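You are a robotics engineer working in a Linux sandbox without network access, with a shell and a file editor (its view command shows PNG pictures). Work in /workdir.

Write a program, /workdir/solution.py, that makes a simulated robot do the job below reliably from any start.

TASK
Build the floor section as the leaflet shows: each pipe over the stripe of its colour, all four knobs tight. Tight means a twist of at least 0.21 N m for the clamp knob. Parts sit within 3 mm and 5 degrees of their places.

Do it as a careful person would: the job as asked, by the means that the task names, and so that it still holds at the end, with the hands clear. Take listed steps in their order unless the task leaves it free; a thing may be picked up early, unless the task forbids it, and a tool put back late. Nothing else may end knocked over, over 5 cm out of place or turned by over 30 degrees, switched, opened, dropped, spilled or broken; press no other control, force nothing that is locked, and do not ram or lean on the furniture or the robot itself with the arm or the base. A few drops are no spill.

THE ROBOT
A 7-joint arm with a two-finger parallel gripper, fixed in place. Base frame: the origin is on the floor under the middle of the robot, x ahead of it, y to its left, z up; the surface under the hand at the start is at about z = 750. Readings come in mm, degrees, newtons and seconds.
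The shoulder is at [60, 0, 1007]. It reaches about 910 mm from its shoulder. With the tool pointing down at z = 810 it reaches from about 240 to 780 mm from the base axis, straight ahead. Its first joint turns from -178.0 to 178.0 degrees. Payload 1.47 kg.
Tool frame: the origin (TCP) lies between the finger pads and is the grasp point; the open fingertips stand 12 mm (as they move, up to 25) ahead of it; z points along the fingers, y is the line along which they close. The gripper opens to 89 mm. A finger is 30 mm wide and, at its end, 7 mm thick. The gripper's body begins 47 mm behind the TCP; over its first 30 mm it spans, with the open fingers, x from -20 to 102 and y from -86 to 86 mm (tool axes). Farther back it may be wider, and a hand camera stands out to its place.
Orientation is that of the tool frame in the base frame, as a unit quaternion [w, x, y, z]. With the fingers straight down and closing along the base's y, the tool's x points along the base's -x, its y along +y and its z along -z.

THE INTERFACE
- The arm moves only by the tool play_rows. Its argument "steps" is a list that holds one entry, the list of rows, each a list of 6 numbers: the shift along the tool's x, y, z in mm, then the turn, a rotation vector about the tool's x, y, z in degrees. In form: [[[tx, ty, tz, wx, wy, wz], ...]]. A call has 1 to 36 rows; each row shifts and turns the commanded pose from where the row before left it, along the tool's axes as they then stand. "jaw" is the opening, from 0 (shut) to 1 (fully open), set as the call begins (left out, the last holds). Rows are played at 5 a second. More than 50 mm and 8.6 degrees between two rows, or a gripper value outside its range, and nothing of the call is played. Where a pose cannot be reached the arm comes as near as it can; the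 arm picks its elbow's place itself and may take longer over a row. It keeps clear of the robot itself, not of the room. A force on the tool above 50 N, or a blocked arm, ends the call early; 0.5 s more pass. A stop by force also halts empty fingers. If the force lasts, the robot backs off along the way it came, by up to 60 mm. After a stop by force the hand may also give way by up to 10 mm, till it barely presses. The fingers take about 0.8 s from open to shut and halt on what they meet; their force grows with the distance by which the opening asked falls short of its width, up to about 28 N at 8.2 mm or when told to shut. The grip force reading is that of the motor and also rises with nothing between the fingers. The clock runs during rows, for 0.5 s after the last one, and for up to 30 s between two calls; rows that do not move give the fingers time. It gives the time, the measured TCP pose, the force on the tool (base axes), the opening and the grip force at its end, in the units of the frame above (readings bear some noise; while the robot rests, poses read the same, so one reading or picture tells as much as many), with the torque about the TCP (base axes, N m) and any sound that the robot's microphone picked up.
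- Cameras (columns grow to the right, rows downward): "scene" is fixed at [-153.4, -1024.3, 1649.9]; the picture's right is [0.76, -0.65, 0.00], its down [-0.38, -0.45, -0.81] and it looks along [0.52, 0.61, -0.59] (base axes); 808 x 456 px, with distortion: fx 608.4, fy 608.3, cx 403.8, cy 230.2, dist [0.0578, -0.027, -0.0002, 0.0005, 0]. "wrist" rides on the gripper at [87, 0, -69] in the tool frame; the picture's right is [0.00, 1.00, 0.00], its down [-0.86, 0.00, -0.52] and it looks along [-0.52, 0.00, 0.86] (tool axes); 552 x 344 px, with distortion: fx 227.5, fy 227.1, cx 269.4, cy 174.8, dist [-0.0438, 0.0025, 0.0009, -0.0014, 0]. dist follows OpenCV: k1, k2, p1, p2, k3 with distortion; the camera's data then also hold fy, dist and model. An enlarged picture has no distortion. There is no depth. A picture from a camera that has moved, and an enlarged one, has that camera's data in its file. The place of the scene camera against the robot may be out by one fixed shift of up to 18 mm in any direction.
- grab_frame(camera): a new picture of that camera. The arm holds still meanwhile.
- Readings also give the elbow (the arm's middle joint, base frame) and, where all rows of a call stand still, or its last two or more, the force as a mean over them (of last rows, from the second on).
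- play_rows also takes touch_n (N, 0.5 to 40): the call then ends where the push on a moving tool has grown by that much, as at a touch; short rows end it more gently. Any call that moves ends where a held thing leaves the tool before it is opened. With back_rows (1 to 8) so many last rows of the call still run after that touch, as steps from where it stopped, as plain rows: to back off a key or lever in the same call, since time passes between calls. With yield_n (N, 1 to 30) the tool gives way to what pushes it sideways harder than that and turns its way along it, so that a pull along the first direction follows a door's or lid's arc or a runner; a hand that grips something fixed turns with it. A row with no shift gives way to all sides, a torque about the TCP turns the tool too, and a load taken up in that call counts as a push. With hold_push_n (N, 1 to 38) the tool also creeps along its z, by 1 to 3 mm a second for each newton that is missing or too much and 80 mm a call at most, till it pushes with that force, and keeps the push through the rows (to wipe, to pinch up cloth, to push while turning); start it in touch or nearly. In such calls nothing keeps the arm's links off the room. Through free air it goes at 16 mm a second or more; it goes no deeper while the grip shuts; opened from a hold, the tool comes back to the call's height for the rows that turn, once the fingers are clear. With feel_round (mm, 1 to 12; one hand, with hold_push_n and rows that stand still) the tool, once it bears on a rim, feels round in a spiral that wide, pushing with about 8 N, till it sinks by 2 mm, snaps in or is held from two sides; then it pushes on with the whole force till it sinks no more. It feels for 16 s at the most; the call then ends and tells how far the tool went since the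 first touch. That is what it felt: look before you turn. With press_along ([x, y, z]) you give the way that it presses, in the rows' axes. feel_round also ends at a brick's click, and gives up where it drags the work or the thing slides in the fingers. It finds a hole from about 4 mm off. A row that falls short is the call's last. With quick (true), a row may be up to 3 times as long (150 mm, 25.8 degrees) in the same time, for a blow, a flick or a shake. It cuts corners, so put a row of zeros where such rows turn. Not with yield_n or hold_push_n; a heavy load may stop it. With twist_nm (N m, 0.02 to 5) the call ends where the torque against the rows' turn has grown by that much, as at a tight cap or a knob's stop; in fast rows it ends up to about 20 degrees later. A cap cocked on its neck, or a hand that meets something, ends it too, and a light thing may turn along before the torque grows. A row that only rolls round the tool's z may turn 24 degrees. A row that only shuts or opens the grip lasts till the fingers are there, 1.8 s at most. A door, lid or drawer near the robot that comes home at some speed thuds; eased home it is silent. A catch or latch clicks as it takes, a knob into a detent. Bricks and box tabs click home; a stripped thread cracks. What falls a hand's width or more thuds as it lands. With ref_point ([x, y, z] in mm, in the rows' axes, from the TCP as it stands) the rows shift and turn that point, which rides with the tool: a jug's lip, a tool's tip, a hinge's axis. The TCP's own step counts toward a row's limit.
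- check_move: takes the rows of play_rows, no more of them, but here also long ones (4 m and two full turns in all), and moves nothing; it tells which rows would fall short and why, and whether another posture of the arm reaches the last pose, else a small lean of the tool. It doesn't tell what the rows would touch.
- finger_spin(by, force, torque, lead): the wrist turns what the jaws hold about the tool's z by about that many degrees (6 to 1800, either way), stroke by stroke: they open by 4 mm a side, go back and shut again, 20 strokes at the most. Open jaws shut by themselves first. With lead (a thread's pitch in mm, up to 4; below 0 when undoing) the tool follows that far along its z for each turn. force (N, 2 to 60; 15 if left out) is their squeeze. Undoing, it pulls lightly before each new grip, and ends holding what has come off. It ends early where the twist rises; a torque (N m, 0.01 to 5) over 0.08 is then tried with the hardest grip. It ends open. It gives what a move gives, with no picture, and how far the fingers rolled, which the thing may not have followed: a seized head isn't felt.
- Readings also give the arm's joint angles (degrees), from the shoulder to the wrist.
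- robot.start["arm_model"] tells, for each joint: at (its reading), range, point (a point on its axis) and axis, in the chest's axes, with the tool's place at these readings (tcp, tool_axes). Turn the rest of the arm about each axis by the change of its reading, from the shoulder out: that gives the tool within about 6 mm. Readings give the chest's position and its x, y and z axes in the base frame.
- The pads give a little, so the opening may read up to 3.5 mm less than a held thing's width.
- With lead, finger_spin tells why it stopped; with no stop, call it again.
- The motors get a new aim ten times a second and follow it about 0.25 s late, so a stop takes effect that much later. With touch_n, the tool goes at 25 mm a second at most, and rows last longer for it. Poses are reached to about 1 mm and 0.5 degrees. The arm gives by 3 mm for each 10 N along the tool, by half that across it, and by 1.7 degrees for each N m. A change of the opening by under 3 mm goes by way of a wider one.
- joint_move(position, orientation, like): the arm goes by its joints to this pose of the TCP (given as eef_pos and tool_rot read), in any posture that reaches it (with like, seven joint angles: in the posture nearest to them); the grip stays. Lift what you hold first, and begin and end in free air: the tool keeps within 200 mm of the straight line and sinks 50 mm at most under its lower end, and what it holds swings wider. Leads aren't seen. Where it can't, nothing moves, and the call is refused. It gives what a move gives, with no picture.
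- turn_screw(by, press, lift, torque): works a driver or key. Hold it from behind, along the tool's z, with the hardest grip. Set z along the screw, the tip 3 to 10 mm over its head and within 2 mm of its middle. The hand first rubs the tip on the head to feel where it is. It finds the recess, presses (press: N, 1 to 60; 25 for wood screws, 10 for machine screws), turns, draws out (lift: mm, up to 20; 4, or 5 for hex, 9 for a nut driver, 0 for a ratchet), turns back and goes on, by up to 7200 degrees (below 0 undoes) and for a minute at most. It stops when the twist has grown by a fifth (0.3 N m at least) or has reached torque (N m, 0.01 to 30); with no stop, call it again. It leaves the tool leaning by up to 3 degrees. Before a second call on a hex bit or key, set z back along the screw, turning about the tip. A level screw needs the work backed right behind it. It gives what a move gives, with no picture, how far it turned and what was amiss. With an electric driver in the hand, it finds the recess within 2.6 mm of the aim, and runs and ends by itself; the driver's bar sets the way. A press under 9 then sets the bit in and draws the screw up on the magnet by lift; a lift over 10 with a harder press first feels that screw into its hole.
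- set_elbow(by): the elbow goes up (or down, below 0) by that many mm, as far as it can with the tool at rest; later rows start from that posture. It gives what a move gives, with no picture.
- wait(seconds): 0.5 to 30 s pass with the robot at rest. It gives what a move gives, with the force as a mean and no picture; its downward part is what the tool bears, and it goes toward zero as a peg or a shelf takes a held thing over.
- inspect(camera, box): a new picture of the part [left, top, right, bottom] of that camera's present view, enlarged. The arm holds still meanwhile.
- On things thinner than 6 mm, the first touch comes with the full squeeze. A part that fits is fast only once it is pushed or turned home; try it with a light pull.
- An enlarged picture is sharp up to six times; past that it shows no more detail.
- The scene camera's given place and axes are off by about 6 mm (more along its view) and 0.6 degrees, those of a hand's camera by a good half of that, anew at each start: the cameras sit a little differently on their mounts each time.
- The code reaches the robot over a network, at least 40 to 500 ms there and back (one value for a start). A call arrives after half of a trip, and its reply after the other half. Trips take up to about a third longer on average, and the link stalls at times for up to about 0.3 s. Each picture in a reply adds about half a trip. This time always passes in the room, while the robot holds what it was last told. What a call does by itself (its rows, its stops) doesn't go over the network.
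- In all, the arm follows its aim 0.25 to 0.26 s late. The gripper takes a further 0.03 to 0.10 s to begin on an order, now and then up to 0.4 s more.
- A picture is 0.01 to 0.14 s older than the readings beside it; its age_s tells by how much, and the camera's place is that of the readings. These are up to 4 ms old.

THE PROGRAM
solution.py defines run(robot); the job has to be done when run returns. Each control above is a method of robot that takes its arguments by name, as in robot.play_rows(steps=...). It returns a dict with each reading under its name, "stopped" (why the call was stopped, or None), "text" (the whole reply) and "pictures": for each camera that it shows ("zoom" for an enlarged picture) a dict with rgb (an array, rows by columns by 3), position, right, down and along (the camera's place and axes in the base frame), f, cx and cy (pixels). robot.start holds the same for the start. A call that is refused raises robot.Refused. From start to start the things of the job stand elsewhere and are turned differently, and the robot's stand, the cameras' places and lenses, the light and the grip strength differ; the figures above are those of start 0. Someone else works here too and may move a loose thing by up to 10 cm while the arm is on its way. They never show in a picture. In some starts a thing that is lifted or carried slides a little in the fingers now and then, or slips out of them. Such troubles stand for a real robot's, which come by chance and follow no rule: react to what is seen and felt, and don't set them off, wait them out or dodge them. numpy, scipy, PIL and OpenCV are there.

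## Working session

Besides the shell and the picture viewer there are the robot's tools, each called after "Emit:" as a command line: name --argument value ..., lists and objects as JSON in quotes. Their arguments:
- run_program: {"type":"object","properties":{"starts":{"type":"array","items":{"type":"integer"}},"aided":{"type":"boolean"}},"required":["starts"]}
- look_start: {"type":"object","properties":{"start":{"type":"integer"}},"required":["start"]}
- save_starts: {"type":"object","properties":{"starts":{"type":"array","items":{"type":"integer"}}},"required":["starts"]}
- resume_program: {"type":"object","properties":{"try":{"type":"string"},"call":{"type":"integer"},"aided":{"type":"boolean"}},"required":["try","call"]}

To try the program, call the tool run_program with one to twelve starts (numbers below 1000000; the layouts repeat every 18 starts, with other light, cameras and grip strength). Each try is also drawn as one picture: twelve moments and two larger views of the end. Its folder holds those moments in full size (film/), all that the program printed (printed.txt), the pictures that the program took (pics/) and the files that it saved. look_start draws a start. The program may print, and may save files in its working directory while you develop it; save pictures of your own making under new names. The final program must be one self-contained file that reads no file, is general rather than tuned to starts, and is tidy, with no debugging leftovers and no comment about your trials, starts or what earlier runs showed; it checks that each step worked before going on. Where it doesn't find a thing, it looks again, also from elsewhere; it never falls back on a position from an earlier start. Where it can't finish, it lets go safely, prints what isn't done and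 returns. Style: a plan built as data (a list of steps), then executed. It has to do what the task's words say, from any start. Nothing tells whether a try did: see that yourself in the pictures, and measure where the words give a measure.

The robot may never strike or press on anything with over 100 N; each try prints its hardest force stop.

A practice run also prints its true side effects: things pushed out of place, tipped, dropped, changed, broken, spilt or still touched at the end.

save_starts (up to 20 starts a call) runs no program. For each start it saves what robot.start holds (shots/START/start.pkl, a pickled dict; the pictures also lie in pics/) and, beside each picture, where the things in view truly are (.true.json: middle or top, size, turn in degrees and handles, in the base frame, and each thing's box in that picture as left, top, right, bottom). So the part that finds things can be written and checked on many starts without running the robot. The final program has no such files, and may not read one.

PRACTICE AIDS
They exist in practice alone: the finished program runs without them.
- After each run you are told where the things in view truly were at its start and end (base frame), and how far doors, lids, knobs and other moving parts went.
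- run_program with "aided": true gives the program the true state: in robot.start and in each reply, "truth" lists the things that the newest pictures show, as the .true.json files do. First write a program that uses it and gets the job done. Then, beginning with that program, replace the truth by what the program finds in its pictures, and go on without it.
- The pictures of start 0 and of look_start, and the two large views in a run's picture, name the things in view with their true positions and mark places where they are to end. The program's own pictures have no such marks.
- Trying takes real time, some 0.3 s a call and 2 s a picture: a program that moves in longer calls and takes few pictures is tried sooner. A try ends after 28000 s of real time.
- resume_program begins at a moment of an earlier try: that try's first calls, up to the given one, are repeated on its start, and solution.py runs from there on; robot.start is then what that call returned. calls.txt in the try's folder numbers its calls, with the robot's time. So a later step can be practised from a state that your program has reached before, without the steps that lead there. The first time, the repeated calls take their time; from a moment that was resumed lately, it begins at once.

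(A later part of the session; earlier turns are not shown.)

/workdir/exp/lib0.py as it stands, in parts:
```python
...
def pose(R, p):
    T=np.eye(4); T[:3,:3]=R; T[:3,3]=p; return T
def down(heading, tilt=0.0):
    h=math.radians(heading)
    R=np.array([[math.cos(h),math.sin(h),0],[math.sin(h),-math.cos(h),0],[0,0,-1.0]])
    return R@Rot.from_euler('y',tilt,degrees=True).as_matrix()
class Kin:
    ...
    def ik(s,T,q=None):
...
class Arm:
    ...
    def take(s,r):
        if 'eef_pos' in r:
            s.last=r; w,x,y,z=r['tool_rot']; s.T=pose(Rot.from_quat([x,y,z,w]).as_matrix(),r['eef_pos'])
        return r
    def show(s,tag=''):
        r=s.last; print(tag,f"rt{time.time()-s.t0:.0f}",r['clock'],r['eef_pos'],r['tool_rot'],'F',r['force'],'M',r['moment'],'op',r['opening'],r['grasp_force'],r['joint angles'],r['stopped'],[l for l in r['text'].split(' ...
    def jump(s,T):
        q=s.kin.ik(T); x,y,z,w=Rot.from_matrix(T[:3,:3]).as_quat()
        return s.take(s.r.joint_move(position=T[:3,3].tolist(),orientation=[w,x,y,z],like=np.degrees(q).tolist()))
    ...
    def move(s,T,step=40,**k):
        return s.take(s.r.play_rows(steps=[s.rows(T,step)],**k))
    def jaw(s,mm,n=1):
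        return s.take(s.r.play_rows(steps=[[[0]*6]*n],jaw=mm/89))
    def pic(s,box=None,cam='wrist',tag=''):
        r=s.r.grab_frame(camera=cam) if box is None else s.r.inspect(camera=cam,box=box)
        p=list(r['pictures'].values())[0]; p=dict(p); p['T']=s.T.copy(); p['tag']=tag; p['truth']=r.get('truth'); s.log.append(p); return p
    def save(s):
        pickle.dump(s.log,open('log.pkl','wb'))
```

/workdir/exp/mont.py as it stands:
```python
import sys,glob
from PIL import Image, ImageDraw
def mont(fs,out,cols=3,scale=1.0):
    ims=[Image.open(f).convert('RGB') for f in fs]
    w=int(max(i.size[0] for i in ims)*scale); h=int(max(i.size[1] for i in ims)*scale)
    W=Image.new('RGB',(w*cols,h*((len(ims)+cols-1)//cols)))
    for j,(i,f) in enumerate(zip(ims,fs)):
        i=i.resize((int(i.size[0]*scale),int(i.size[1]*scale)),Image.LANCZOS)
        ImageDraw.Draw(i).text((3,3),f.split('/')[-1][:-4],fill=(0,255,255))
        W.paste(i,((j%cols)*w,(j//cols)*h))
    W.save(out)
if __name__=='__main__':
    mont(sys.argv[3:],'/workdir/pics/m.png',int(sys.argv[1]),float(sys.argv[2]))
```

View /workdir/pics/m.png

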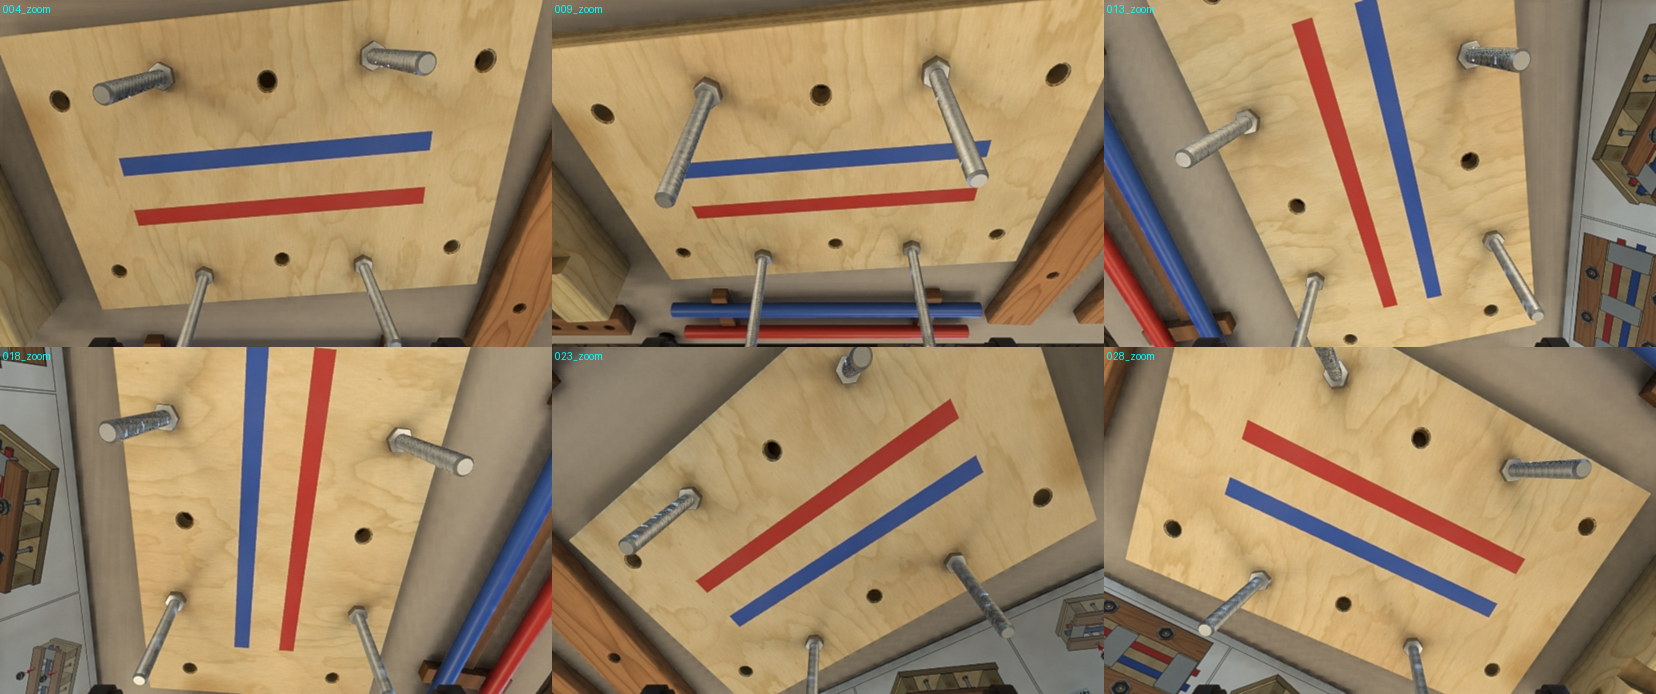

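```bash
cd /workdir; cat > exp/vis0.py <<'EOF'
import json,glob,numpy as np,cv2,pickle,math
from PIL import Image
from scipy.spatial.transform import Rotation as Rot
from scipy.optimize import least_squares
from scipy.ndimage import map_coordinates
def load(f):
    j=json.load(open(f[:-4]+'.json')); j['rgb']=np.array(Image.open(f).convert('RGB'))
    for k in('position','right','down','along'): j[k]=np.array(j[k],float)
    return j
def cam(p,d=np.zeros(6)):
    R=Rot.from_matrix(np.c_[p['right'],p['down'],p['along']]).as_matrix()
    return R@Rot.from_rotvec(np.radians(d[3:6])).as_matrix(), p['position']+R@d[:3]
def proj(p,X,d=np.zeros(6)):
    R,c=cam(p,d); Y=(np.asarray(X)-c)@R
    return Y[...,:2]/Y[...,2:]*p['f']+[p['cx'],p['cy']]
def back(p,uv,z,d=np.zeros(6)):
    R,c=cam(p,d); uv=np.asarray(uv,float)
    v=np.concatenate([(uv-[p['cx'],p['cy']])/p['f'],np.ones(uv.shape[:-1]+(1,))],-1)@R.T
    return c+v*((z-c[2])/v[...,2:])
def ortho(p,c,yaw,w,h,z,res,d=np.zeros(6)):
    u,v=np.meshgrid((np.arange(int(w/res))-w/res/2+.5)*res,(np.arange(int(h/res))-h/res/2+.5)*res)
    a=math.radians(yaw); X=np.stack([c[0]+u*math.cos(a)+v*math.sin(a),c[1]+u*math.sin(a)-v*math.cos(a),0*u+z],-1)
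    m=proj(p,X,d).astype(np.float32); return cv2.remap(p['rgb'],m[...,0],m[...,1],cv2.INTER_CUBIC)
EOF
cat > exp/ba1.py <<'EOF'
from vis0 import *
P=[load(f) for f in sorted(glob.glob('/workdir/runs/005_start0/pics/*zoom.png'))]
def W(b,X):
    a=math.radians(b[3]); R=np.array([[math.cos(a),-math.sin(a),0],[math.sin(a),math.cos(a),0],[0,0,1]]); return X@R.T+b[:3]
def model(g):
    L,yi,yo=g; pts=[];dirs=[]
    for s in(-1,1):
        for x in np.linspace(-L+4,L-4,30):
            pts+=[[x,s*yi,0],[x,s*yo,0]]; dirs+=[[1,0,0]]*2
        for e in(-1,1):
            for t in np.linspace(.25,.75,6): pts.append([e*L,s*(yi+t*(yo-yi)),0]); dirs.append([0,1,0])
    return np.array(pts),np.array(dirs,float)
x=np.r_[np.zeros(6),568,-47,772,-85,90,12,24]
for rng in(14,8,4,2,2):
    obs=[]
    for p in P:
        X,D=model(x[10:]); u=proj(p,W(x[6:10],X),x[:6]); t=proj(p,W(x[6:10],X+D),x[:6])-u; t/=np.linalg.norm(t,axis=1)[:,None]; n=t[:,::-1]*[1,-1]
        s=np.arange(-rng-1,rng+1.01,.25); q=u[:,None]+n[:,None]*s[None,:,None]
        im=p['rgb'][...,1].astype(float)
        v=map_coordinates(im,[q[...,1],q[...,0]],order=1,cval=np.nan)
        mid=(x[11]+x[12])/2
        out=np.where(D[:,0:1]>0,np.c_[0*X[:,0],np.sign(X[:,1])*np.sign(abs(X[:,1])-mid),0*X[:,0]],np.c_[np.sign(X[:,0]),0*X[:,0],0*X[:,0]])
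        sg=np.sign(((proj(p,W(x[6:10],X+out),x[:6])-u)*n).sum(1))
        g=(v[:,8:]-v[:,:-8])*sg[:,None]; s=s[4:-4]; ok=np.isfinite(g).all(1); g=np.nan_to_num(g)
        k=g.argmax(1); w=np.maximum(g-0.6*g.max(1)[:,None],0)*(abs(s[None]-s[k][:,None])<2); off=(w*s).sum(1)/(w.sum(1)+1e-9); ok&=g.max(1)>30
        obs.append((ok,u+n*off[:,None],n))
    def res(x,split=False):
        X,D=model(x[10:]); r=[((proj(p,W(x[6:10],X),x[:6])-m)*n).sum(1)[ok] for p,(ok,m,n) in zip(P,obs)]
        return r if split else np.r_[np.concatenate(r),x[:3]/3*.3,x[3:6]/.35*.3]
    x=least_squares(res,x,loss='soft_l1',f_scale=.3).x
    print(x.round(2),[round(float(np.median(abs(r))),2) for r in res(x,True)])
np.save('/tmp/x.npy',x)
ims=[ortho(p,x[6:8],x[9],330,220,x[8],0.4,x[:6]) for p in P[:4]]
Image.fromarray(np.vstack([np.hstack(ims[:2]),np.hstack(ims[2:])])).save('/workdir/pics/m.png')
EOF
cd exp; python3 ba1.py
```

```text
[-1.1700e+00 -1.3670e+01  6.3250e+01  1.6000e-01  1.3000e-01  6.0000e-02
  5.6654e+02 -4.7240e+01  7.7568e+02 -8.5090e+01  7.4230e+01  9.0500e+00
  1.7830e+01] [0.14, 0.09, 0.06, 0.12, 0.11, 0.14]
[-9.5000e-01 -1.0290e+01  4.7840e+01  7.0000e-02  4.0000e-02  3.0000e-02
  5.6658e+02 -4.7330e+01  7.7597e+02 -8.5100e+01  8.0580e+01  9.7800e+00
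  1.9280e+01] [0.09, 0.09, 0.07, 0.1, 0.17, 0.18]
[-9.3000e-01 -1.0320e+01  4.7800e+01  6.0000e-02  4.0000e-02  4.0000e-02
  5.6658e+02 -4.7330e+01  7.7596e+02 -8.5110e+01  8.0590e+01  9.7800e+00
  1.9280e+01] [0.11, 0.09, 0.07, 0.09, 0.18, 0.18]
[-9.3000e-01 -9.9700e+00  4.6180e+01  5.0000e-02  3.0000e-02  5.0000e-02
  5.6658e+02 -4.7320e+01  7.7600e+02 -8.5130e+01  8.1230e+01  9.8600e+00
  1.9430e+01] [0.11, 0.09, 0.07, 0.09, 0.18, 0.18]
[-9.3000e-01 -9.9600e+00  4.6120e+01  5.0000e-02  3.0000e-02  5.0000e-02
  5.6658e+02 -4.7320e+01  7.7600e+02 -8.5120e+01  8.1260e+01  9.8600e+00
  1.9440e+01] [0.11, 0.09, 0.07, 0.09, 0.18, 0.18]
```

```bash
cd /workdir/exp; sed -i 's#x\[:3\]/3\*.3#x[:3]*[.1,.1,10]#; s#^from vis0 import \*#from vis0 import *\nnp.set_printoptions(suppress=True,linewidth=200)#' ba1.py; python3 ba1.py
```

```text
[ -1.82   1.64   0.     0.16   0.22  -0.11 566.67 -47.48 776.78 -84.88  99.16  12.06  23.77] [0.11, 0.14, 0.1, 0.12, 0.34, 0.3]
[ -1.42   1.17   0.     0.07   0.14  -0.17 566.67 -47.39 776.76 -84.87  99.37  12.05  23.77] [0.09, 0.11, 0.12, 0.1, 0.32, 0.28]
[ -1.43   1.11   0.     0.05   0.14  -0.16 566.67 -47.38 776.77 -84.88  99.37  12.05  23.77] [0.09, 0.12, 0.12, 0.09, 0.32, 0.28]
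[ -1.41   1.09   0.     0.05   0.13  -0.15 566.67 -47.38 776.77 -84.89  99.37  12.05  23.77] [0.09, 0.12, 0.12, 0.09, 0.33, 0.28]
[ -1.41   1.09   0.     0.05   0.13  -0.15 566.67 -47.38 776.77 -84.89  99.37  12.05  23.77] [0.09, 0.12, 0.12, 0.09, 0.33, 0.28]
```

View /workdir/pics/m.png

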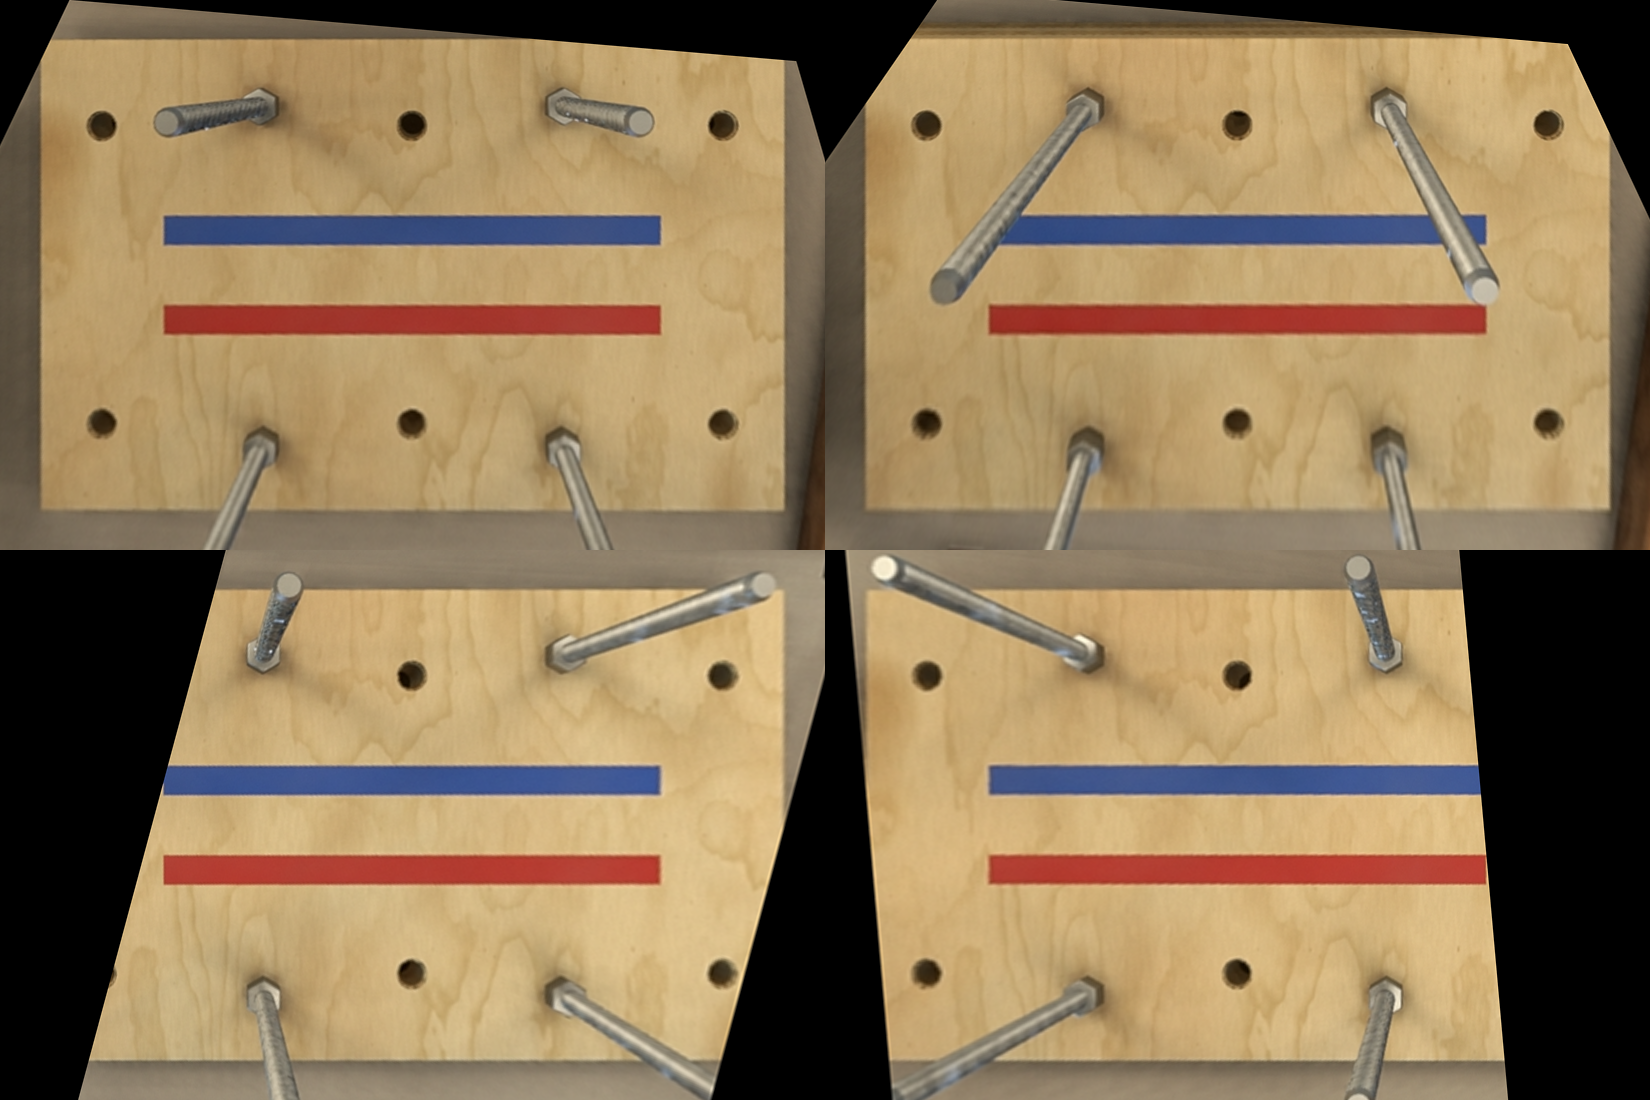

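```bash
cd /workdir; cat >> exp/lib0.py <<'EOF'
CAM=np.array([87,0,-69.])
def view_pose(C,hd,tilt,dist,ang=18):
    R=down(hd,tilt); d=np.array([-math.sin(math.radians(ang)),0,math.cos(math.radians(ang))])
    return pose(R,np.array(C,float)-R@(CAM+d*dist))
def box_at(p,T,X,half):
    Y=(np.array(X)-(T[:3,3]+T[:3,:3]@CAM))@T[:3,:3]
    u=269.4+227.5*Y[1]/(Y@[-.517,0,.856]); v=174.8+227.5*(Y@[-.856,0,-.517])/(Y@[-.517,0,.856]); h=227.5*half/(Y@[-.517,0,.856])
    return [int(max(0,u-h)),int(max(0,v-h*.62)),int(min(552,u+h)),int(min(344,v+h*.62))]
def scene_box(p,X,half):
    Y=np.array(X)-p['position']; z=Y@p['along']; u=p['cx']+p['f']*(Y@p['right'])/z; v=p['cy']+p['f']*(Y@p['down'])/z; h=p['f']*half/z
    return [int(max(0,u-h)),int(max(0,v-h*.56)),int(min(808,u+h)),int(min(456,v+h*.56))]
EOF
cat > exp/e2.py <<'EOF'
def run(robot):
    a=Arm(robot); sc=robot.start['pictures']['scene']
    for C,half,views in [((542,167,800),130,[(90,0,260),(-90,20,260)]),((474,250,770),60,[(30,0,230),(120,15,230)]),((420,300,765),110,[(30,0,260)]),
                         ((373,-45,766),200,[(0,0,330)]),((516,-256,768),190,[(70,0,300)]),((486,-413,765),75,[(-5,0,220),(-95,25,220)])]:
        for hd,tilt,dist in views:
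            T=view_pose(C,hd,tilt,dist)
            if a.kin.ik(T) is None: print('no ik',C,hd); continue
            a.jump(T); a.show(); a.pic(box_at(None,a.T,C,half))
    T=pose(down(-40+90+180),[400,-400,900]); T=pose(down(55),[400,-400,900]); a.jump(T)
    for op in (89,44,10):
        a.jaw(op,3); a.show(op); a.pic(scene_box(sc,a.T[:3,3]+[0,0,60],220),'scene'); a.pic([130,140,410,344])
    a.jump(pose(down(-35),[400,-400,900])); a.pic(scene_box(sc,a.T[:3,3]+[0,0,60],220),'scene')
    T=a.T.copy()
    for i in range(6):
        a.move(T); a.show('same')
    for i in range(6):
        a.take(robot.play_rows(steps=[[[0.3,0,0,0,0,0]]])); a.show('0.3')
    for i in range(4):
        a.take(robot.play_rows(steps=[[[0,0,10,0,0,0]]*2])); a.show('dz20')
    a.save()
EOF
cat exp/lib0.py exp/e2.py > solution.py
```

```text
(no output)
```

Emit:
run_program --starts '[0]' --aided true

```text
start 0: the program ran to its end; ended at 53 s after 46 calls; force stops 0; side effects: none; picture: runs/006_start0/film.png
truly, at the start (base frame, mm): floor section base middle [568.0, -47.0, 808.0], turned -85.0 degrees; fluted dowel middle [420.0, 187.0, 770.0], turned 3.0 degrees; fluted dowel middle [442.0, 423.0, 770.0], turned -107.0 degrees; fluted dowel middle [760.0, 332.0, 770.0], turned -59.0 degrees; fluted dowel middle [492.0, 447.0, 770.0], turned 45.0 degrees; fluted dowel middle [474.0, 250.0, 770.0], turned 153.0 degrees; fluted dowel middle [555.0, 413.0, 770.0], turned -50.0 degrees; notched joist middle [542.0, 167.0, 781.0], turned -86.0 degrees; pipe guard middle [486.0, -413.0, 759.0], turned -95.0 degrees; notched joist middle [643.0, 257.0, 781.0], turned 78.0 degrees; pipe guard middle [647.0, -545.0, 759.0], turned 123.0 degrees; notched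 joist middle [615.0, 341.0, 781.0], turned -92.0 degrees; pipe guard middle [468.0, -507.0, 759.0], turned 6.0 degrees; red pipe middle [350.0, -45.0, 766.0], turned -90.0 degrees; blue pipe middle [396.0, -45.0, 766.0], turned -90.0 degrees; floor batten middle [516.0, -256.0, 759.0], turned -4.0 degrees
truly, at the end (base frame, mm): floor section base middle [568.0, -47.0, 808.0], turned -85.0 degrees; fluted dowel middle [420.0, 187.0, 770.0], turned 3.0 degrees; fluted dowel middle [442.0, 423.0, 770.0], turned -107.0 degrees; fluted dowel middle [760.0, 332.0, 770.0], turned -59.0 degrees; fluted dowel middle [492.0, 447.0, 770.0], turned 45.0 degrees; fluted dowel middle [474.0, 250.0, 770.0], turned 153.0 degrees; notched joist middle [542.0, 167.0, 781.0], turned -86.0 degrees; pipe guard middle [486.0, -413.0, 759.0], turned -95.0 degrees; notched joist middle [643.0, 257.0, 781.0], turned 78.0 degrees; pipe guard middle [647.0, -545.0, 759.0], turned 123.0 degrees; notched joist middle [615.0, 341.0, 781.0], turned -92.0 degrees; pipe guard middle [468.0, -507.0, 759.0], turned 6.0 degrees; red pipe middle [350.0, -45.0, 766.0], turned -90.0 degrees; blue pipe middle [396.0, -45.0, 766.0], turned -90.0 degrees; floor batten middle [516.0, -256.0, 759.0], turned -4.0 degrees; floor batten middle [519.0, -344.0, 759.0], turned 1.0 degrees
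 -0.01, -0.01] op 9.9 0.2 [-48.3, 14.4, -1.4, 110.2, 0.3, 55.5, -14.8] None []
same rt48 41.9 [400.2, -400.4, 900.6] [0.001, 0.954, -0.301, -0.001] F [-0.4, 0.0, 0.5] M [0.01, 0.0, 0.0] op 9.9 0.1 [-48.3, 14.4, -1.4, 110.2, 0.3, 55.5, -14.8] None []
same rt49 42.7 [400.6, -400.6, 900.4] [0.0, 0.952, -0.305, -0.001] F [-0.3, -0.8, 0.6] M [-0.03, -0.03, 0.02] op 9.9 0.1 [-48.2, 14.5, -1.5, 110.0, 0.3, 55.6, -14.3] None []
same rt49 43.4 [400.5, -400.7, 900.5] [0.001, 0.954, -0.301, -0.001] F [0.4, 0.0, 0.8] M [-0.02, 0.01, 0.0] op 9.9 0.1 [-48.2, 14.5, -1.5, 110.0, 0.3, 55.6, -14.8] None []
same rt50 44.2 [399.8, -399.6, 900.3] [0.001, 0.954, -0.301, -0.001] F [-0.1, -1.0, -0.1] M [0.02, -0.02, 0.03] op 9.9 0.0 [-48.2, 14.3, -1.5, 110.3, 0.3, 55.5, -14.8] None []
0.3 rt51 45.0 [399.9, -399.6, 900.3] [0.001, 0.954, -0.301, -0.001] F [-0.9, 0.5, 0.2] M [0.05, 0.03, -0.03] op 9.9 0.0 [-48.2, 14.3, -1.5, 110.3, 0.3, 55.5, -14.8] None []
0.3 rt52 45.7 [400.6, -400.8, 900.5] [0.001, 0.954, -0.301, -0.001] F [-0.5, 0.3, 0.3] M [0.0, 0.01, -0.02] op 9.9 0.1 [-48.2, 14.5, -1.5, 110.0, 0.3, 55.6, -14.8] None []
0.3 rt53 46.5 [400.6, -400.8, 900.5] [0.001, 0.954, -0.301, -0.001] F [-0.7, 0.1, 0.8] M [0.01, -0.01, 0.04] op 9.9 0.0 [-48.2, 14.5, -1.5, 110.0, 0.3, 55.6, -14.8] None []
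0.3 rt53 47.3 [400.6, -400.8, 900.5] [0.001, 0.954, -0.301, -0.001] F [0.3, 0.2, -0.5] M [-0.01, 0.06, 0.01] op 9.9 0.1 [-48.2, 14.5, -1.5, 110.0, 0.3, 55.6, -14.8] None []
0.3 rt54 48.0 [400.6, -400.8, 900.5] [0.001, 0.954, -0.301, -0.001] F [-1.0, 0.1, 0.0] M [0.02, 0.03, 0.01] op 9.9 0.0 [-48.2, 14.5, -1.5, 110.0, 0.3, 55.6, -14.8] None []
0.3 rt54 48.8 [400.6, -400.8, 900.5] [0.001, 0.954, -0.301, -0.001] F [0.6, -0.2, 0.4] M [0.01, 0.0, 0.0] op 9.9 0.2 [-48.2, 14.5, -1.5, 110.0, 0.3, 55.6, -14.8] None []
dz20 rt55 49.7 [400.0, -401.3, 880.4] [0.0, 0.954, -0.301, -0.002] F [-0.6, -0.6, 0.3] M [0.02, -0.01, -0.01] op 9.9 0.1 [-48.2, 16.1, -1.6, 111.3, 0.4, 52.8, -15.0] None []
dz20 rt56 50.7 [400.0, -401.4, 860.5] [0.001, 0.954, -0.301, -0.001] F [-1.1, -0.5, -0.7] M [0.03, 0.01, 0.01] op 9.9 0.1 [-48.1, 17.8, -1.7, 112.6, 0.6, 49.8, -15.0] None []
dz20 rt57 51.8 [400.5, -400.8, 840.6] [0.001, 0.954, -0.301, -0.001] F [0.4, -0.4, -0.2] M [0.0, 0.0, 0.02] op 9.9 0.1 [-48.0, 19.6, -1.7, 113.6, 0.7, 46.9, -15.1] None []
dz20 rt58 52.8 [400.3, -401.1, 820.6] [0.0, 0.954, -0.301, -0.002] F [-0.5, 0.7, -1.0] M [-0.02, -0.02, 0.01] op 9.9 0.0 [-47.9, 21.7, -1.8, 114.3, 0.8, 44.2, -15.2] None []
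```

```bash
cd /workdir; R=$(ls -d runs/* | tail -1); cut -c1-200 $R/printed.txt; python3 exp/mont.py 3 1 $(ls $R/pics/*zoom.png | head -9); ls $R
```

```text
 rt2 2.4 [541.7, 160.6, 978.6] [0.002, 0.708, 0.706, 0.002] F [0.2, 0.6, 0.0] M [0.0, -0.02, -0.01] op 88.8 0.1 [19.9, 6.6, -1.4, 107.1, 0.1, 66.0, -71.4] None []
 rt6 7.1 [541.6, 234.2, 965.4] [-0.122, -0.696, 0.697, -0.121] F [0.6, -0.3, -0.3] M [0.05, 0.01, -0.01] op 88.8 0.1 [34.0, 21.3, -1.1, 89.3, -16.3, 80.9, 127.2] None []
 rt10 10.4 [460.0, 241.7, 919.9] [-0.001, 0.966, 0.258, -0.002] F [0.2, 0.3, -0.3] M [0.0, -0.02, -0.02] op 88.8 0.1 [24.7, 2.7, 6.4, 121.9, -0.2, 55.6, 1.4] None []
 rt13 13.4 [501.0, 203.4, 910.0] [-0.112, 0.496, 0.858, 0.063] F [0.0, 0.0, -0.1] M [-0.02, 0.01, -0.03] op 88.8 0.0 [12.4, 8.7, 6.7, 116.4, 15.8, 58.9, -109.6] None []
 rt17 16.6 [414.4, 296.8, 943.5] [0.001, 0.966, 0.257, 0.001] F [-0.1, 0.7, 0.1] M [-0.02, -0.02, 0.0] op 88.8 0.1 [27.2, 0.0, 12.8, 121.0, -0.1, 59.0, 10.2] None []
 rt20 18.9 [388.5, -44.5, 1010.8] [-0.002, 1.0, 0.001, -0.001] F [0.1, -0.1, -0.9] M [0.0, 0.02, 0.01] op 88.8 0.1 [-7.3, -28.5, -0.4, 136.4, -0.1, 72.2, -7.7] None []
 rt23 21.5 [518.1, -250.4, 984.0] [-0.002, 0.819, 0.574, 0.0] F [-1.0, 0.5, 0.5] M [0.0, 0.02, 0.0] op 88.8 0.0 [-23.1, 9.6, -6.0, 102.4, 1.2, 68.3, -99.5] None []
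 rt26 24.3 [467.4, -411.6, 905.7] [-0.001, 0.999, -0.044, -0.001] F [0.6, 0.3, 0.3] M [0.0, -0.01, 0.01] op 88.8 0.0 [-45.4, 24.0, 0.1, 95.4, 0.0, 60.7, -40.3] None []
 rt29 27.6 [493.0, -337.2, 884.2] [-0.158, -0.66, 0.719, -0.148] F [-1.0, -0.9, 1.2] M [0.0, 0.01, -0.02] op 88.8 0.1 [-30.0, 14.1, -1.7, 117.9, -34.0, 41.2, 87.9] None []
89 rt35 33.4 [400.0, -400.1, 900.1] [0.002, 0.888, 0.46, -0.001] F [-0.4, -0.3, 0.9] M [0.0, 0.03, -0.01] op 88.8 0.0 [-50.1, 14.1, 0.5, 110.7, -0.3, 54.9, -104.2] None ['mean force: [-0.23, 0.03, 0.1
44 rt38 35.1 [400.1, -400.2, 900.1] [-0.002, 0.888, 0.46, -0.003] F [-0.3, -0.3, 0.0] M [-0.01, 0.0, -0.02] op 44.0 0.1 [-50.0, 14.5, 0.5, 110.1, -0.4, 55.6, -104.1] None ['mean force: [-0.18, 0.25, 0
10 rt41 36.9 [400.1, -400.2, 900.1] [-0.002, 0.888, 0.46, -0.003] F [-0.7, -0.2, -0.1] M [0.02, 0.0, -0.01] op 9.9 0.0 [-50.0, 14.5, 0.5, 110.1, -0.4, 55.6, -104.1] None ['mean force: [-0.13, -0.14, -
same rt47 40.4 [400.2, -400.4, 900.6] [0.001, 0.954, -0.301, -0.001] F [0.6, 0.7, 0.1] M [0.0, 0.0, -0.03] op 9.9 0.1 [-48.3, 14.4, -1.4, 110.2, 0.3, 55.5, -14.8] None ['mean force: [0.33, -0.48, -0.3
same rt48 41.1 [400.2, -400.4, 900.6] [0.001, 0.954, -0.301, -0.001] F [0.6, -0.2, -0.4] M [-0.01, -0.01, -0.01] op 9.9 0.2 [-48.3, 14.4, -1.4, 110.2, 0.3, 55.5, -14.8] None []
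same rt48 41.9 [400.2, -400.4, 900.6] [0.001, 0.954, -0.301, -0.001] F [-0.4, 0.0, 0.5] M [0.01, 0.0, 0.0] op 9.9 0.1 [-48.3, 14.4, -1.4, 110.2, 0.3, 55.5, -14.8] None []
same rt49 42.7 [400.6, -400.6, 900.4] [0.0, 0.952, -0.305, -0.001] F [-0.3, -0.8, 0.6] M [-0.03, -0.03, 0.02] op 9.9 0.1 [-48.2, 14.5, -1.5, 110.0, 0.3, 55.6, -14.3] None []
same rt49 43.4 [400.5, -400.7, 900.5] [0.001, 0.954, -0.301, -0.001] F [0.4, 0.0, 0.8] M [-0.02, 0.01, 0.0] op 9.9 0.1 [-48.2, 14.5, -1.5, 110.0, 0.3, 55.6, -14.8] None []
same rt50 44.2 [399.8, -399.6, 900.3] [0.001, 0.954, -0.301, -0.001] F [-0.1, -1.0, -0.1] M [0.02, -0.02, 0.03] op 9.9 0.0 [-48.2, 14.3, -1.5, 110.3, 0.3, 55.5, -14.8] None []
0.3 rt51 45.0 [399.9, -399.6, 900.3] [0.001, 0.954, -0.301, -0.001] F [-0.9, 0.5, 0.2] M [0.05, 0.03, -0.03] op 9.9 0.0 [-48.2, 14.3, -1.5, 110.3, 0.3, 55.5, -14.8] None []
0.3 rt52 45.7 [400.6, -400.8, 900.5] [0.001, 0.954, -0.301, -0.001] F [-0.5, 0.3, 0.3] M [0.0, 0.01, -0.02] op 9.9 0.1 [-48.2, 14.5, -1.5, 110.0, 0.3, 55.6, -14.8] None []
0.3 rt53 46.5 [400.6, -400.8, 900.5] [0.001, 0.954, -0.301, -0.001] F [-0.7, 0.1, 0.8] M [0.01, -0.01, 0.04] op 9.9 0.0 [-48.2, 14.5, -1.5, 110.0, 0.3, 55.6, -14.8] None []
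0.3 rt53 47.3 [400.6, -400.8, 900.5] [0.001, 0.954, -0.301, -0.001] F [0.3, 0.2, -0.5] M [-0.01, 0.06, 0.01] op 9.9 0.1 [-48.2, 14.5, -1.5, 110.0, 0.3, 55.6, -14.8] None []
0.3 rt54 48.0 [400.6, -400.8, 900.5] [0.001, 0.954, -0.301, -0.001] F [-1.0, 0.1, 0.0] M [0.02, 0.03, 0.01] op 9.9 0.0 [-48.2, 14.5, -1.5, 110.0, 0.3, 55.6, -14.8] None []
0.3 rt54 48.8 [400.6, -400.8, 900.5] [0.001, 0.954, -0.301, -0.001] F [0.6, -0.2, 0.4] M [0.01, 0.0, 0.0] op 9.9 0.2 [-48.2, 14.5, -1.5, 110.0, 0.3, 55.6, -14.8] None []
dz20 rt55 49.7 [400.0, -401.3, 880.4] [0.0, 0.954, -0.301, -0.002] F [-0.6, -0.6, 0.3] M [0.02, -0.01, -0.01] op 9.9 0.1 [-48.2, 16.1, -1.6, 111.3, 0.4, 52.8, -15.0] None []
dz20 rt56 50.7 [400.0, -401.4, 860.5] [0.001, 0.954, -0.301, -0.001] F [-1.1, -0.5, -0.7] M [0.03, 0.01, 0.01] op 9.9 0.1 [-48.1, 17.8, -1.7, 112.6, 0.6, 49.8, -15.0] None []
dz20 rt57 51.8 [400.5, -400.8, 840.6] [0.001, 0.954, -0.301, -0.001] F [0.4, -0.4, -0.2] M [0.0, 0.0, 0.02] op 9.9 0.1 [-48.0, 19.6, -1.7, 113.6, 0.7, 46.9, -15.1] None []
dz20 rt58 52.8 [400.3, -401.1, 820.6] [0.0, 0.954, -0.301, -0.002] F [-0.5, 0.7, -1.0] M [-0.02, -0.02, 0.01] op 9.9 0.0 [-47.9, 21.7, -1.8, 114.3, 0.8, 44.2, -15.2] None []
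calls.txt
film
film.png
log.pkl
pics
printed.txt
solution.py
```

View /workdir/pics/m.png

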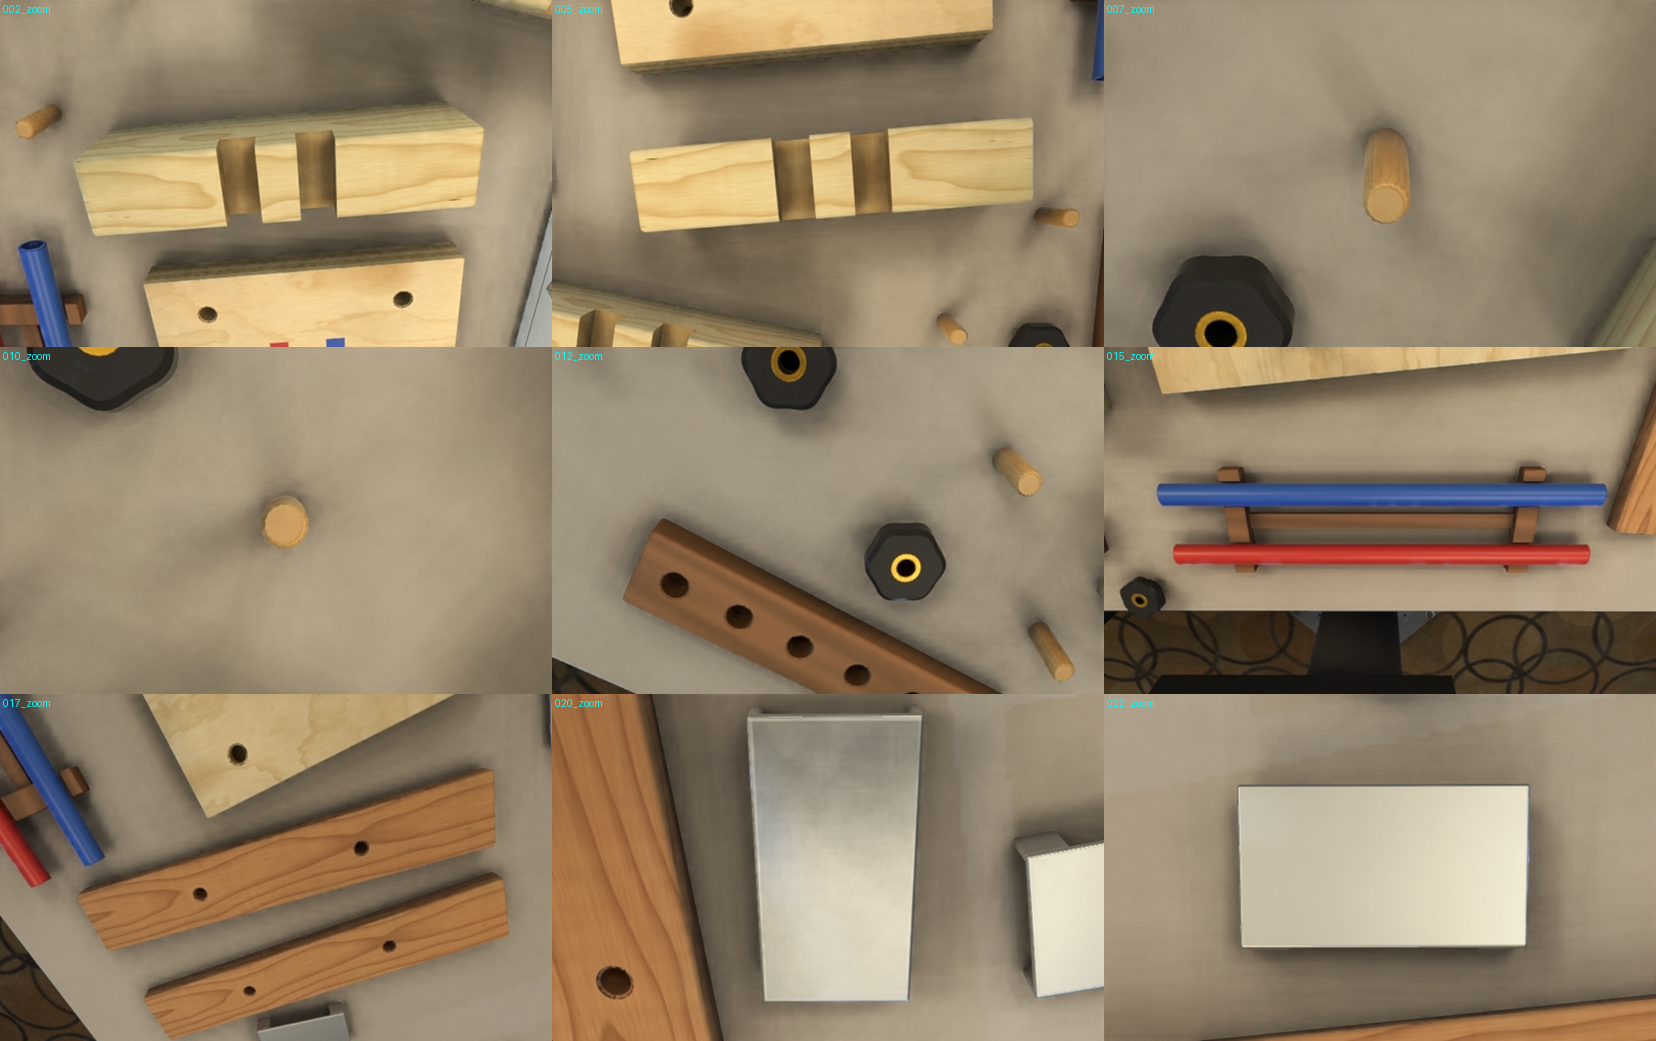

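```bash
cd /workdir; R=$(ls -d runs/* | tail -1); python3 - <<'EOF'
import glob,sys
sys.path.insert(0,'exp')
from PIL import Image
fs=sorted(glob.glob('runs/006_start0/pics/*zoom.png'))[9:]
W=Image.new('RGB',(1656,800))
for j,k in enumerate((0,2,4,6)):
    W.paste(Image.open(fs[k]).crop((200,0,614,455)),(414*j,0))
for j,k in enumerate((1,3,5)):
    W.paste(Image.open(fs[k]),(552*j,455))
W.save('pics/m.png')
EOF
```

```text
(no output)
```

View /workdir/pics/m.png

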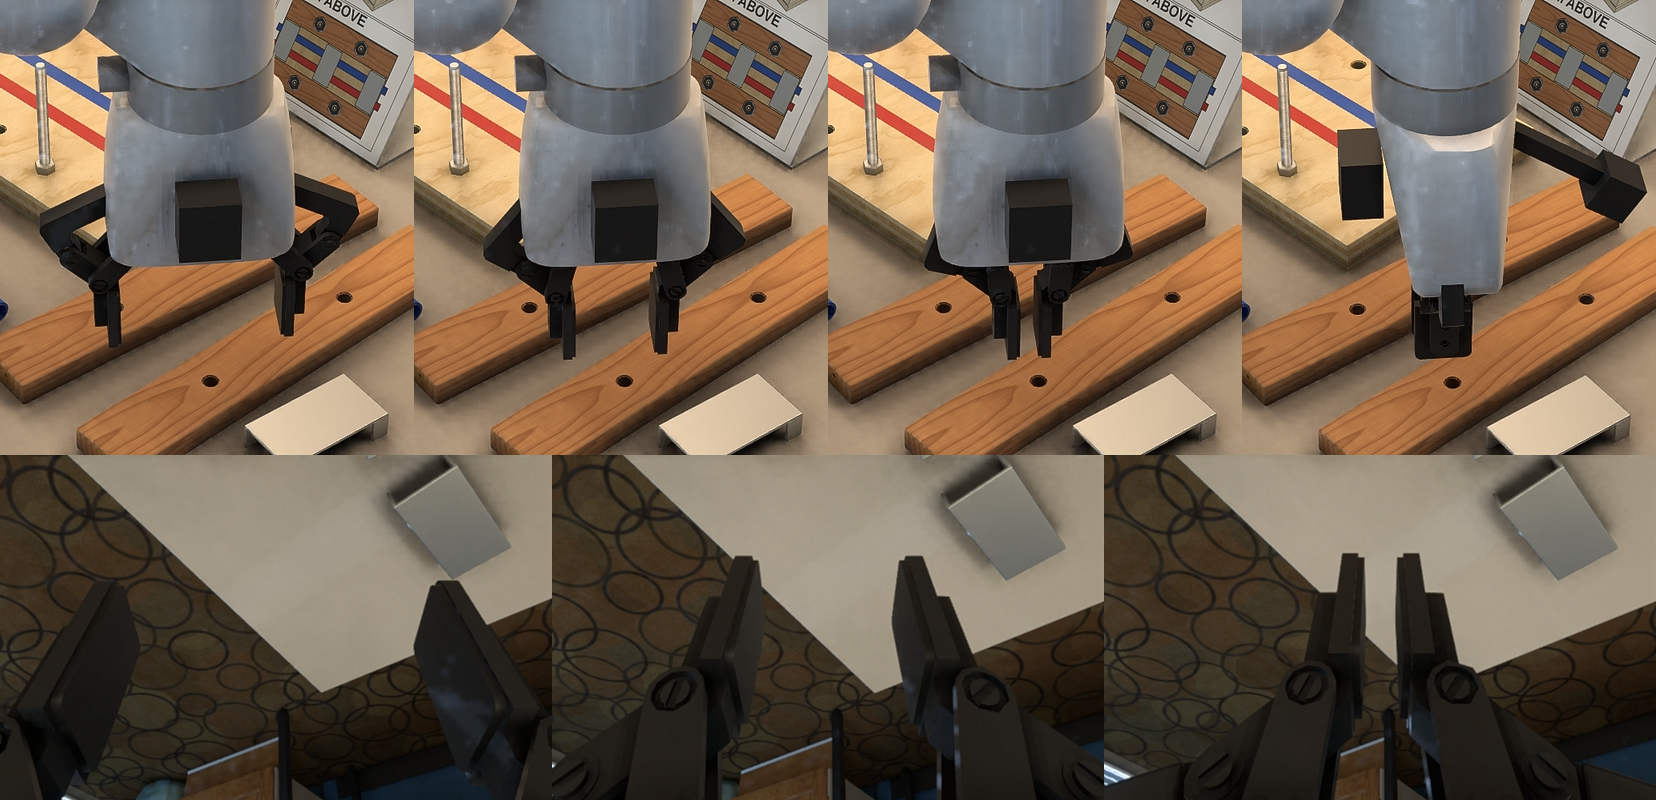

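```bash
cd /workdir; cat > exp/e3.py <<'EOF'
def run(robot):
    a=Arm(robot)
    b=[t for t in robot.start['truth'] if 'base' in t['name']][0]; bx,by=b['centre'][:2]
    BOX=[109,12,429,212]
    def go(T):
        if a.kin.ik(T) is None: print('noik',T[:3,3].round()); return False
        try: a.jump(T)
        except robot.Refused as e: print('refused',T[:3,3].round(),e); return False
        return True
    go(view_pose([470,20,774],0,12,430,16)); a.pic([60,0,480,215])
    for hd,tilt,d in [(0,0,250),(115,5,300),(-115,5,220)]:
        go(view_pose([bx,by,774],hd,tilt,d)); a.pic(box_at(None,a.T,[bx,by,774],150))
    tiles=[(300,-240),(300,-440),(520,-440),(700,-440),(700,-240),(520,-240),(300,0),(300,240),(300,460),(520,460),(680,460),(700,240),(520,240)]
    for x,dy in tiles:
        for tilt in ([16,24,32] if x>400 else [16,8,0,-8,-16] ):
            T=view_pose([x,by+dy,765],0,tilt,360,16)
            w=T[:3,3]-247*T[:3,2]
            if math.hypot(w[0]-60,w[1])<270: continue
            if go(T): a.pic(BOX); break
    go(view_pose([bx+190,by,860],0,25,330,16)); a.pic([40,0,500,215])
    pickle.dump([{k:v for k,v in p.items() if k!='rgb'} for p in a.log],open('meta.pkl','wb'))
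EOF
cat exp/lib0.py exp/e3.py > solution.py
```

```text
(no output)
```

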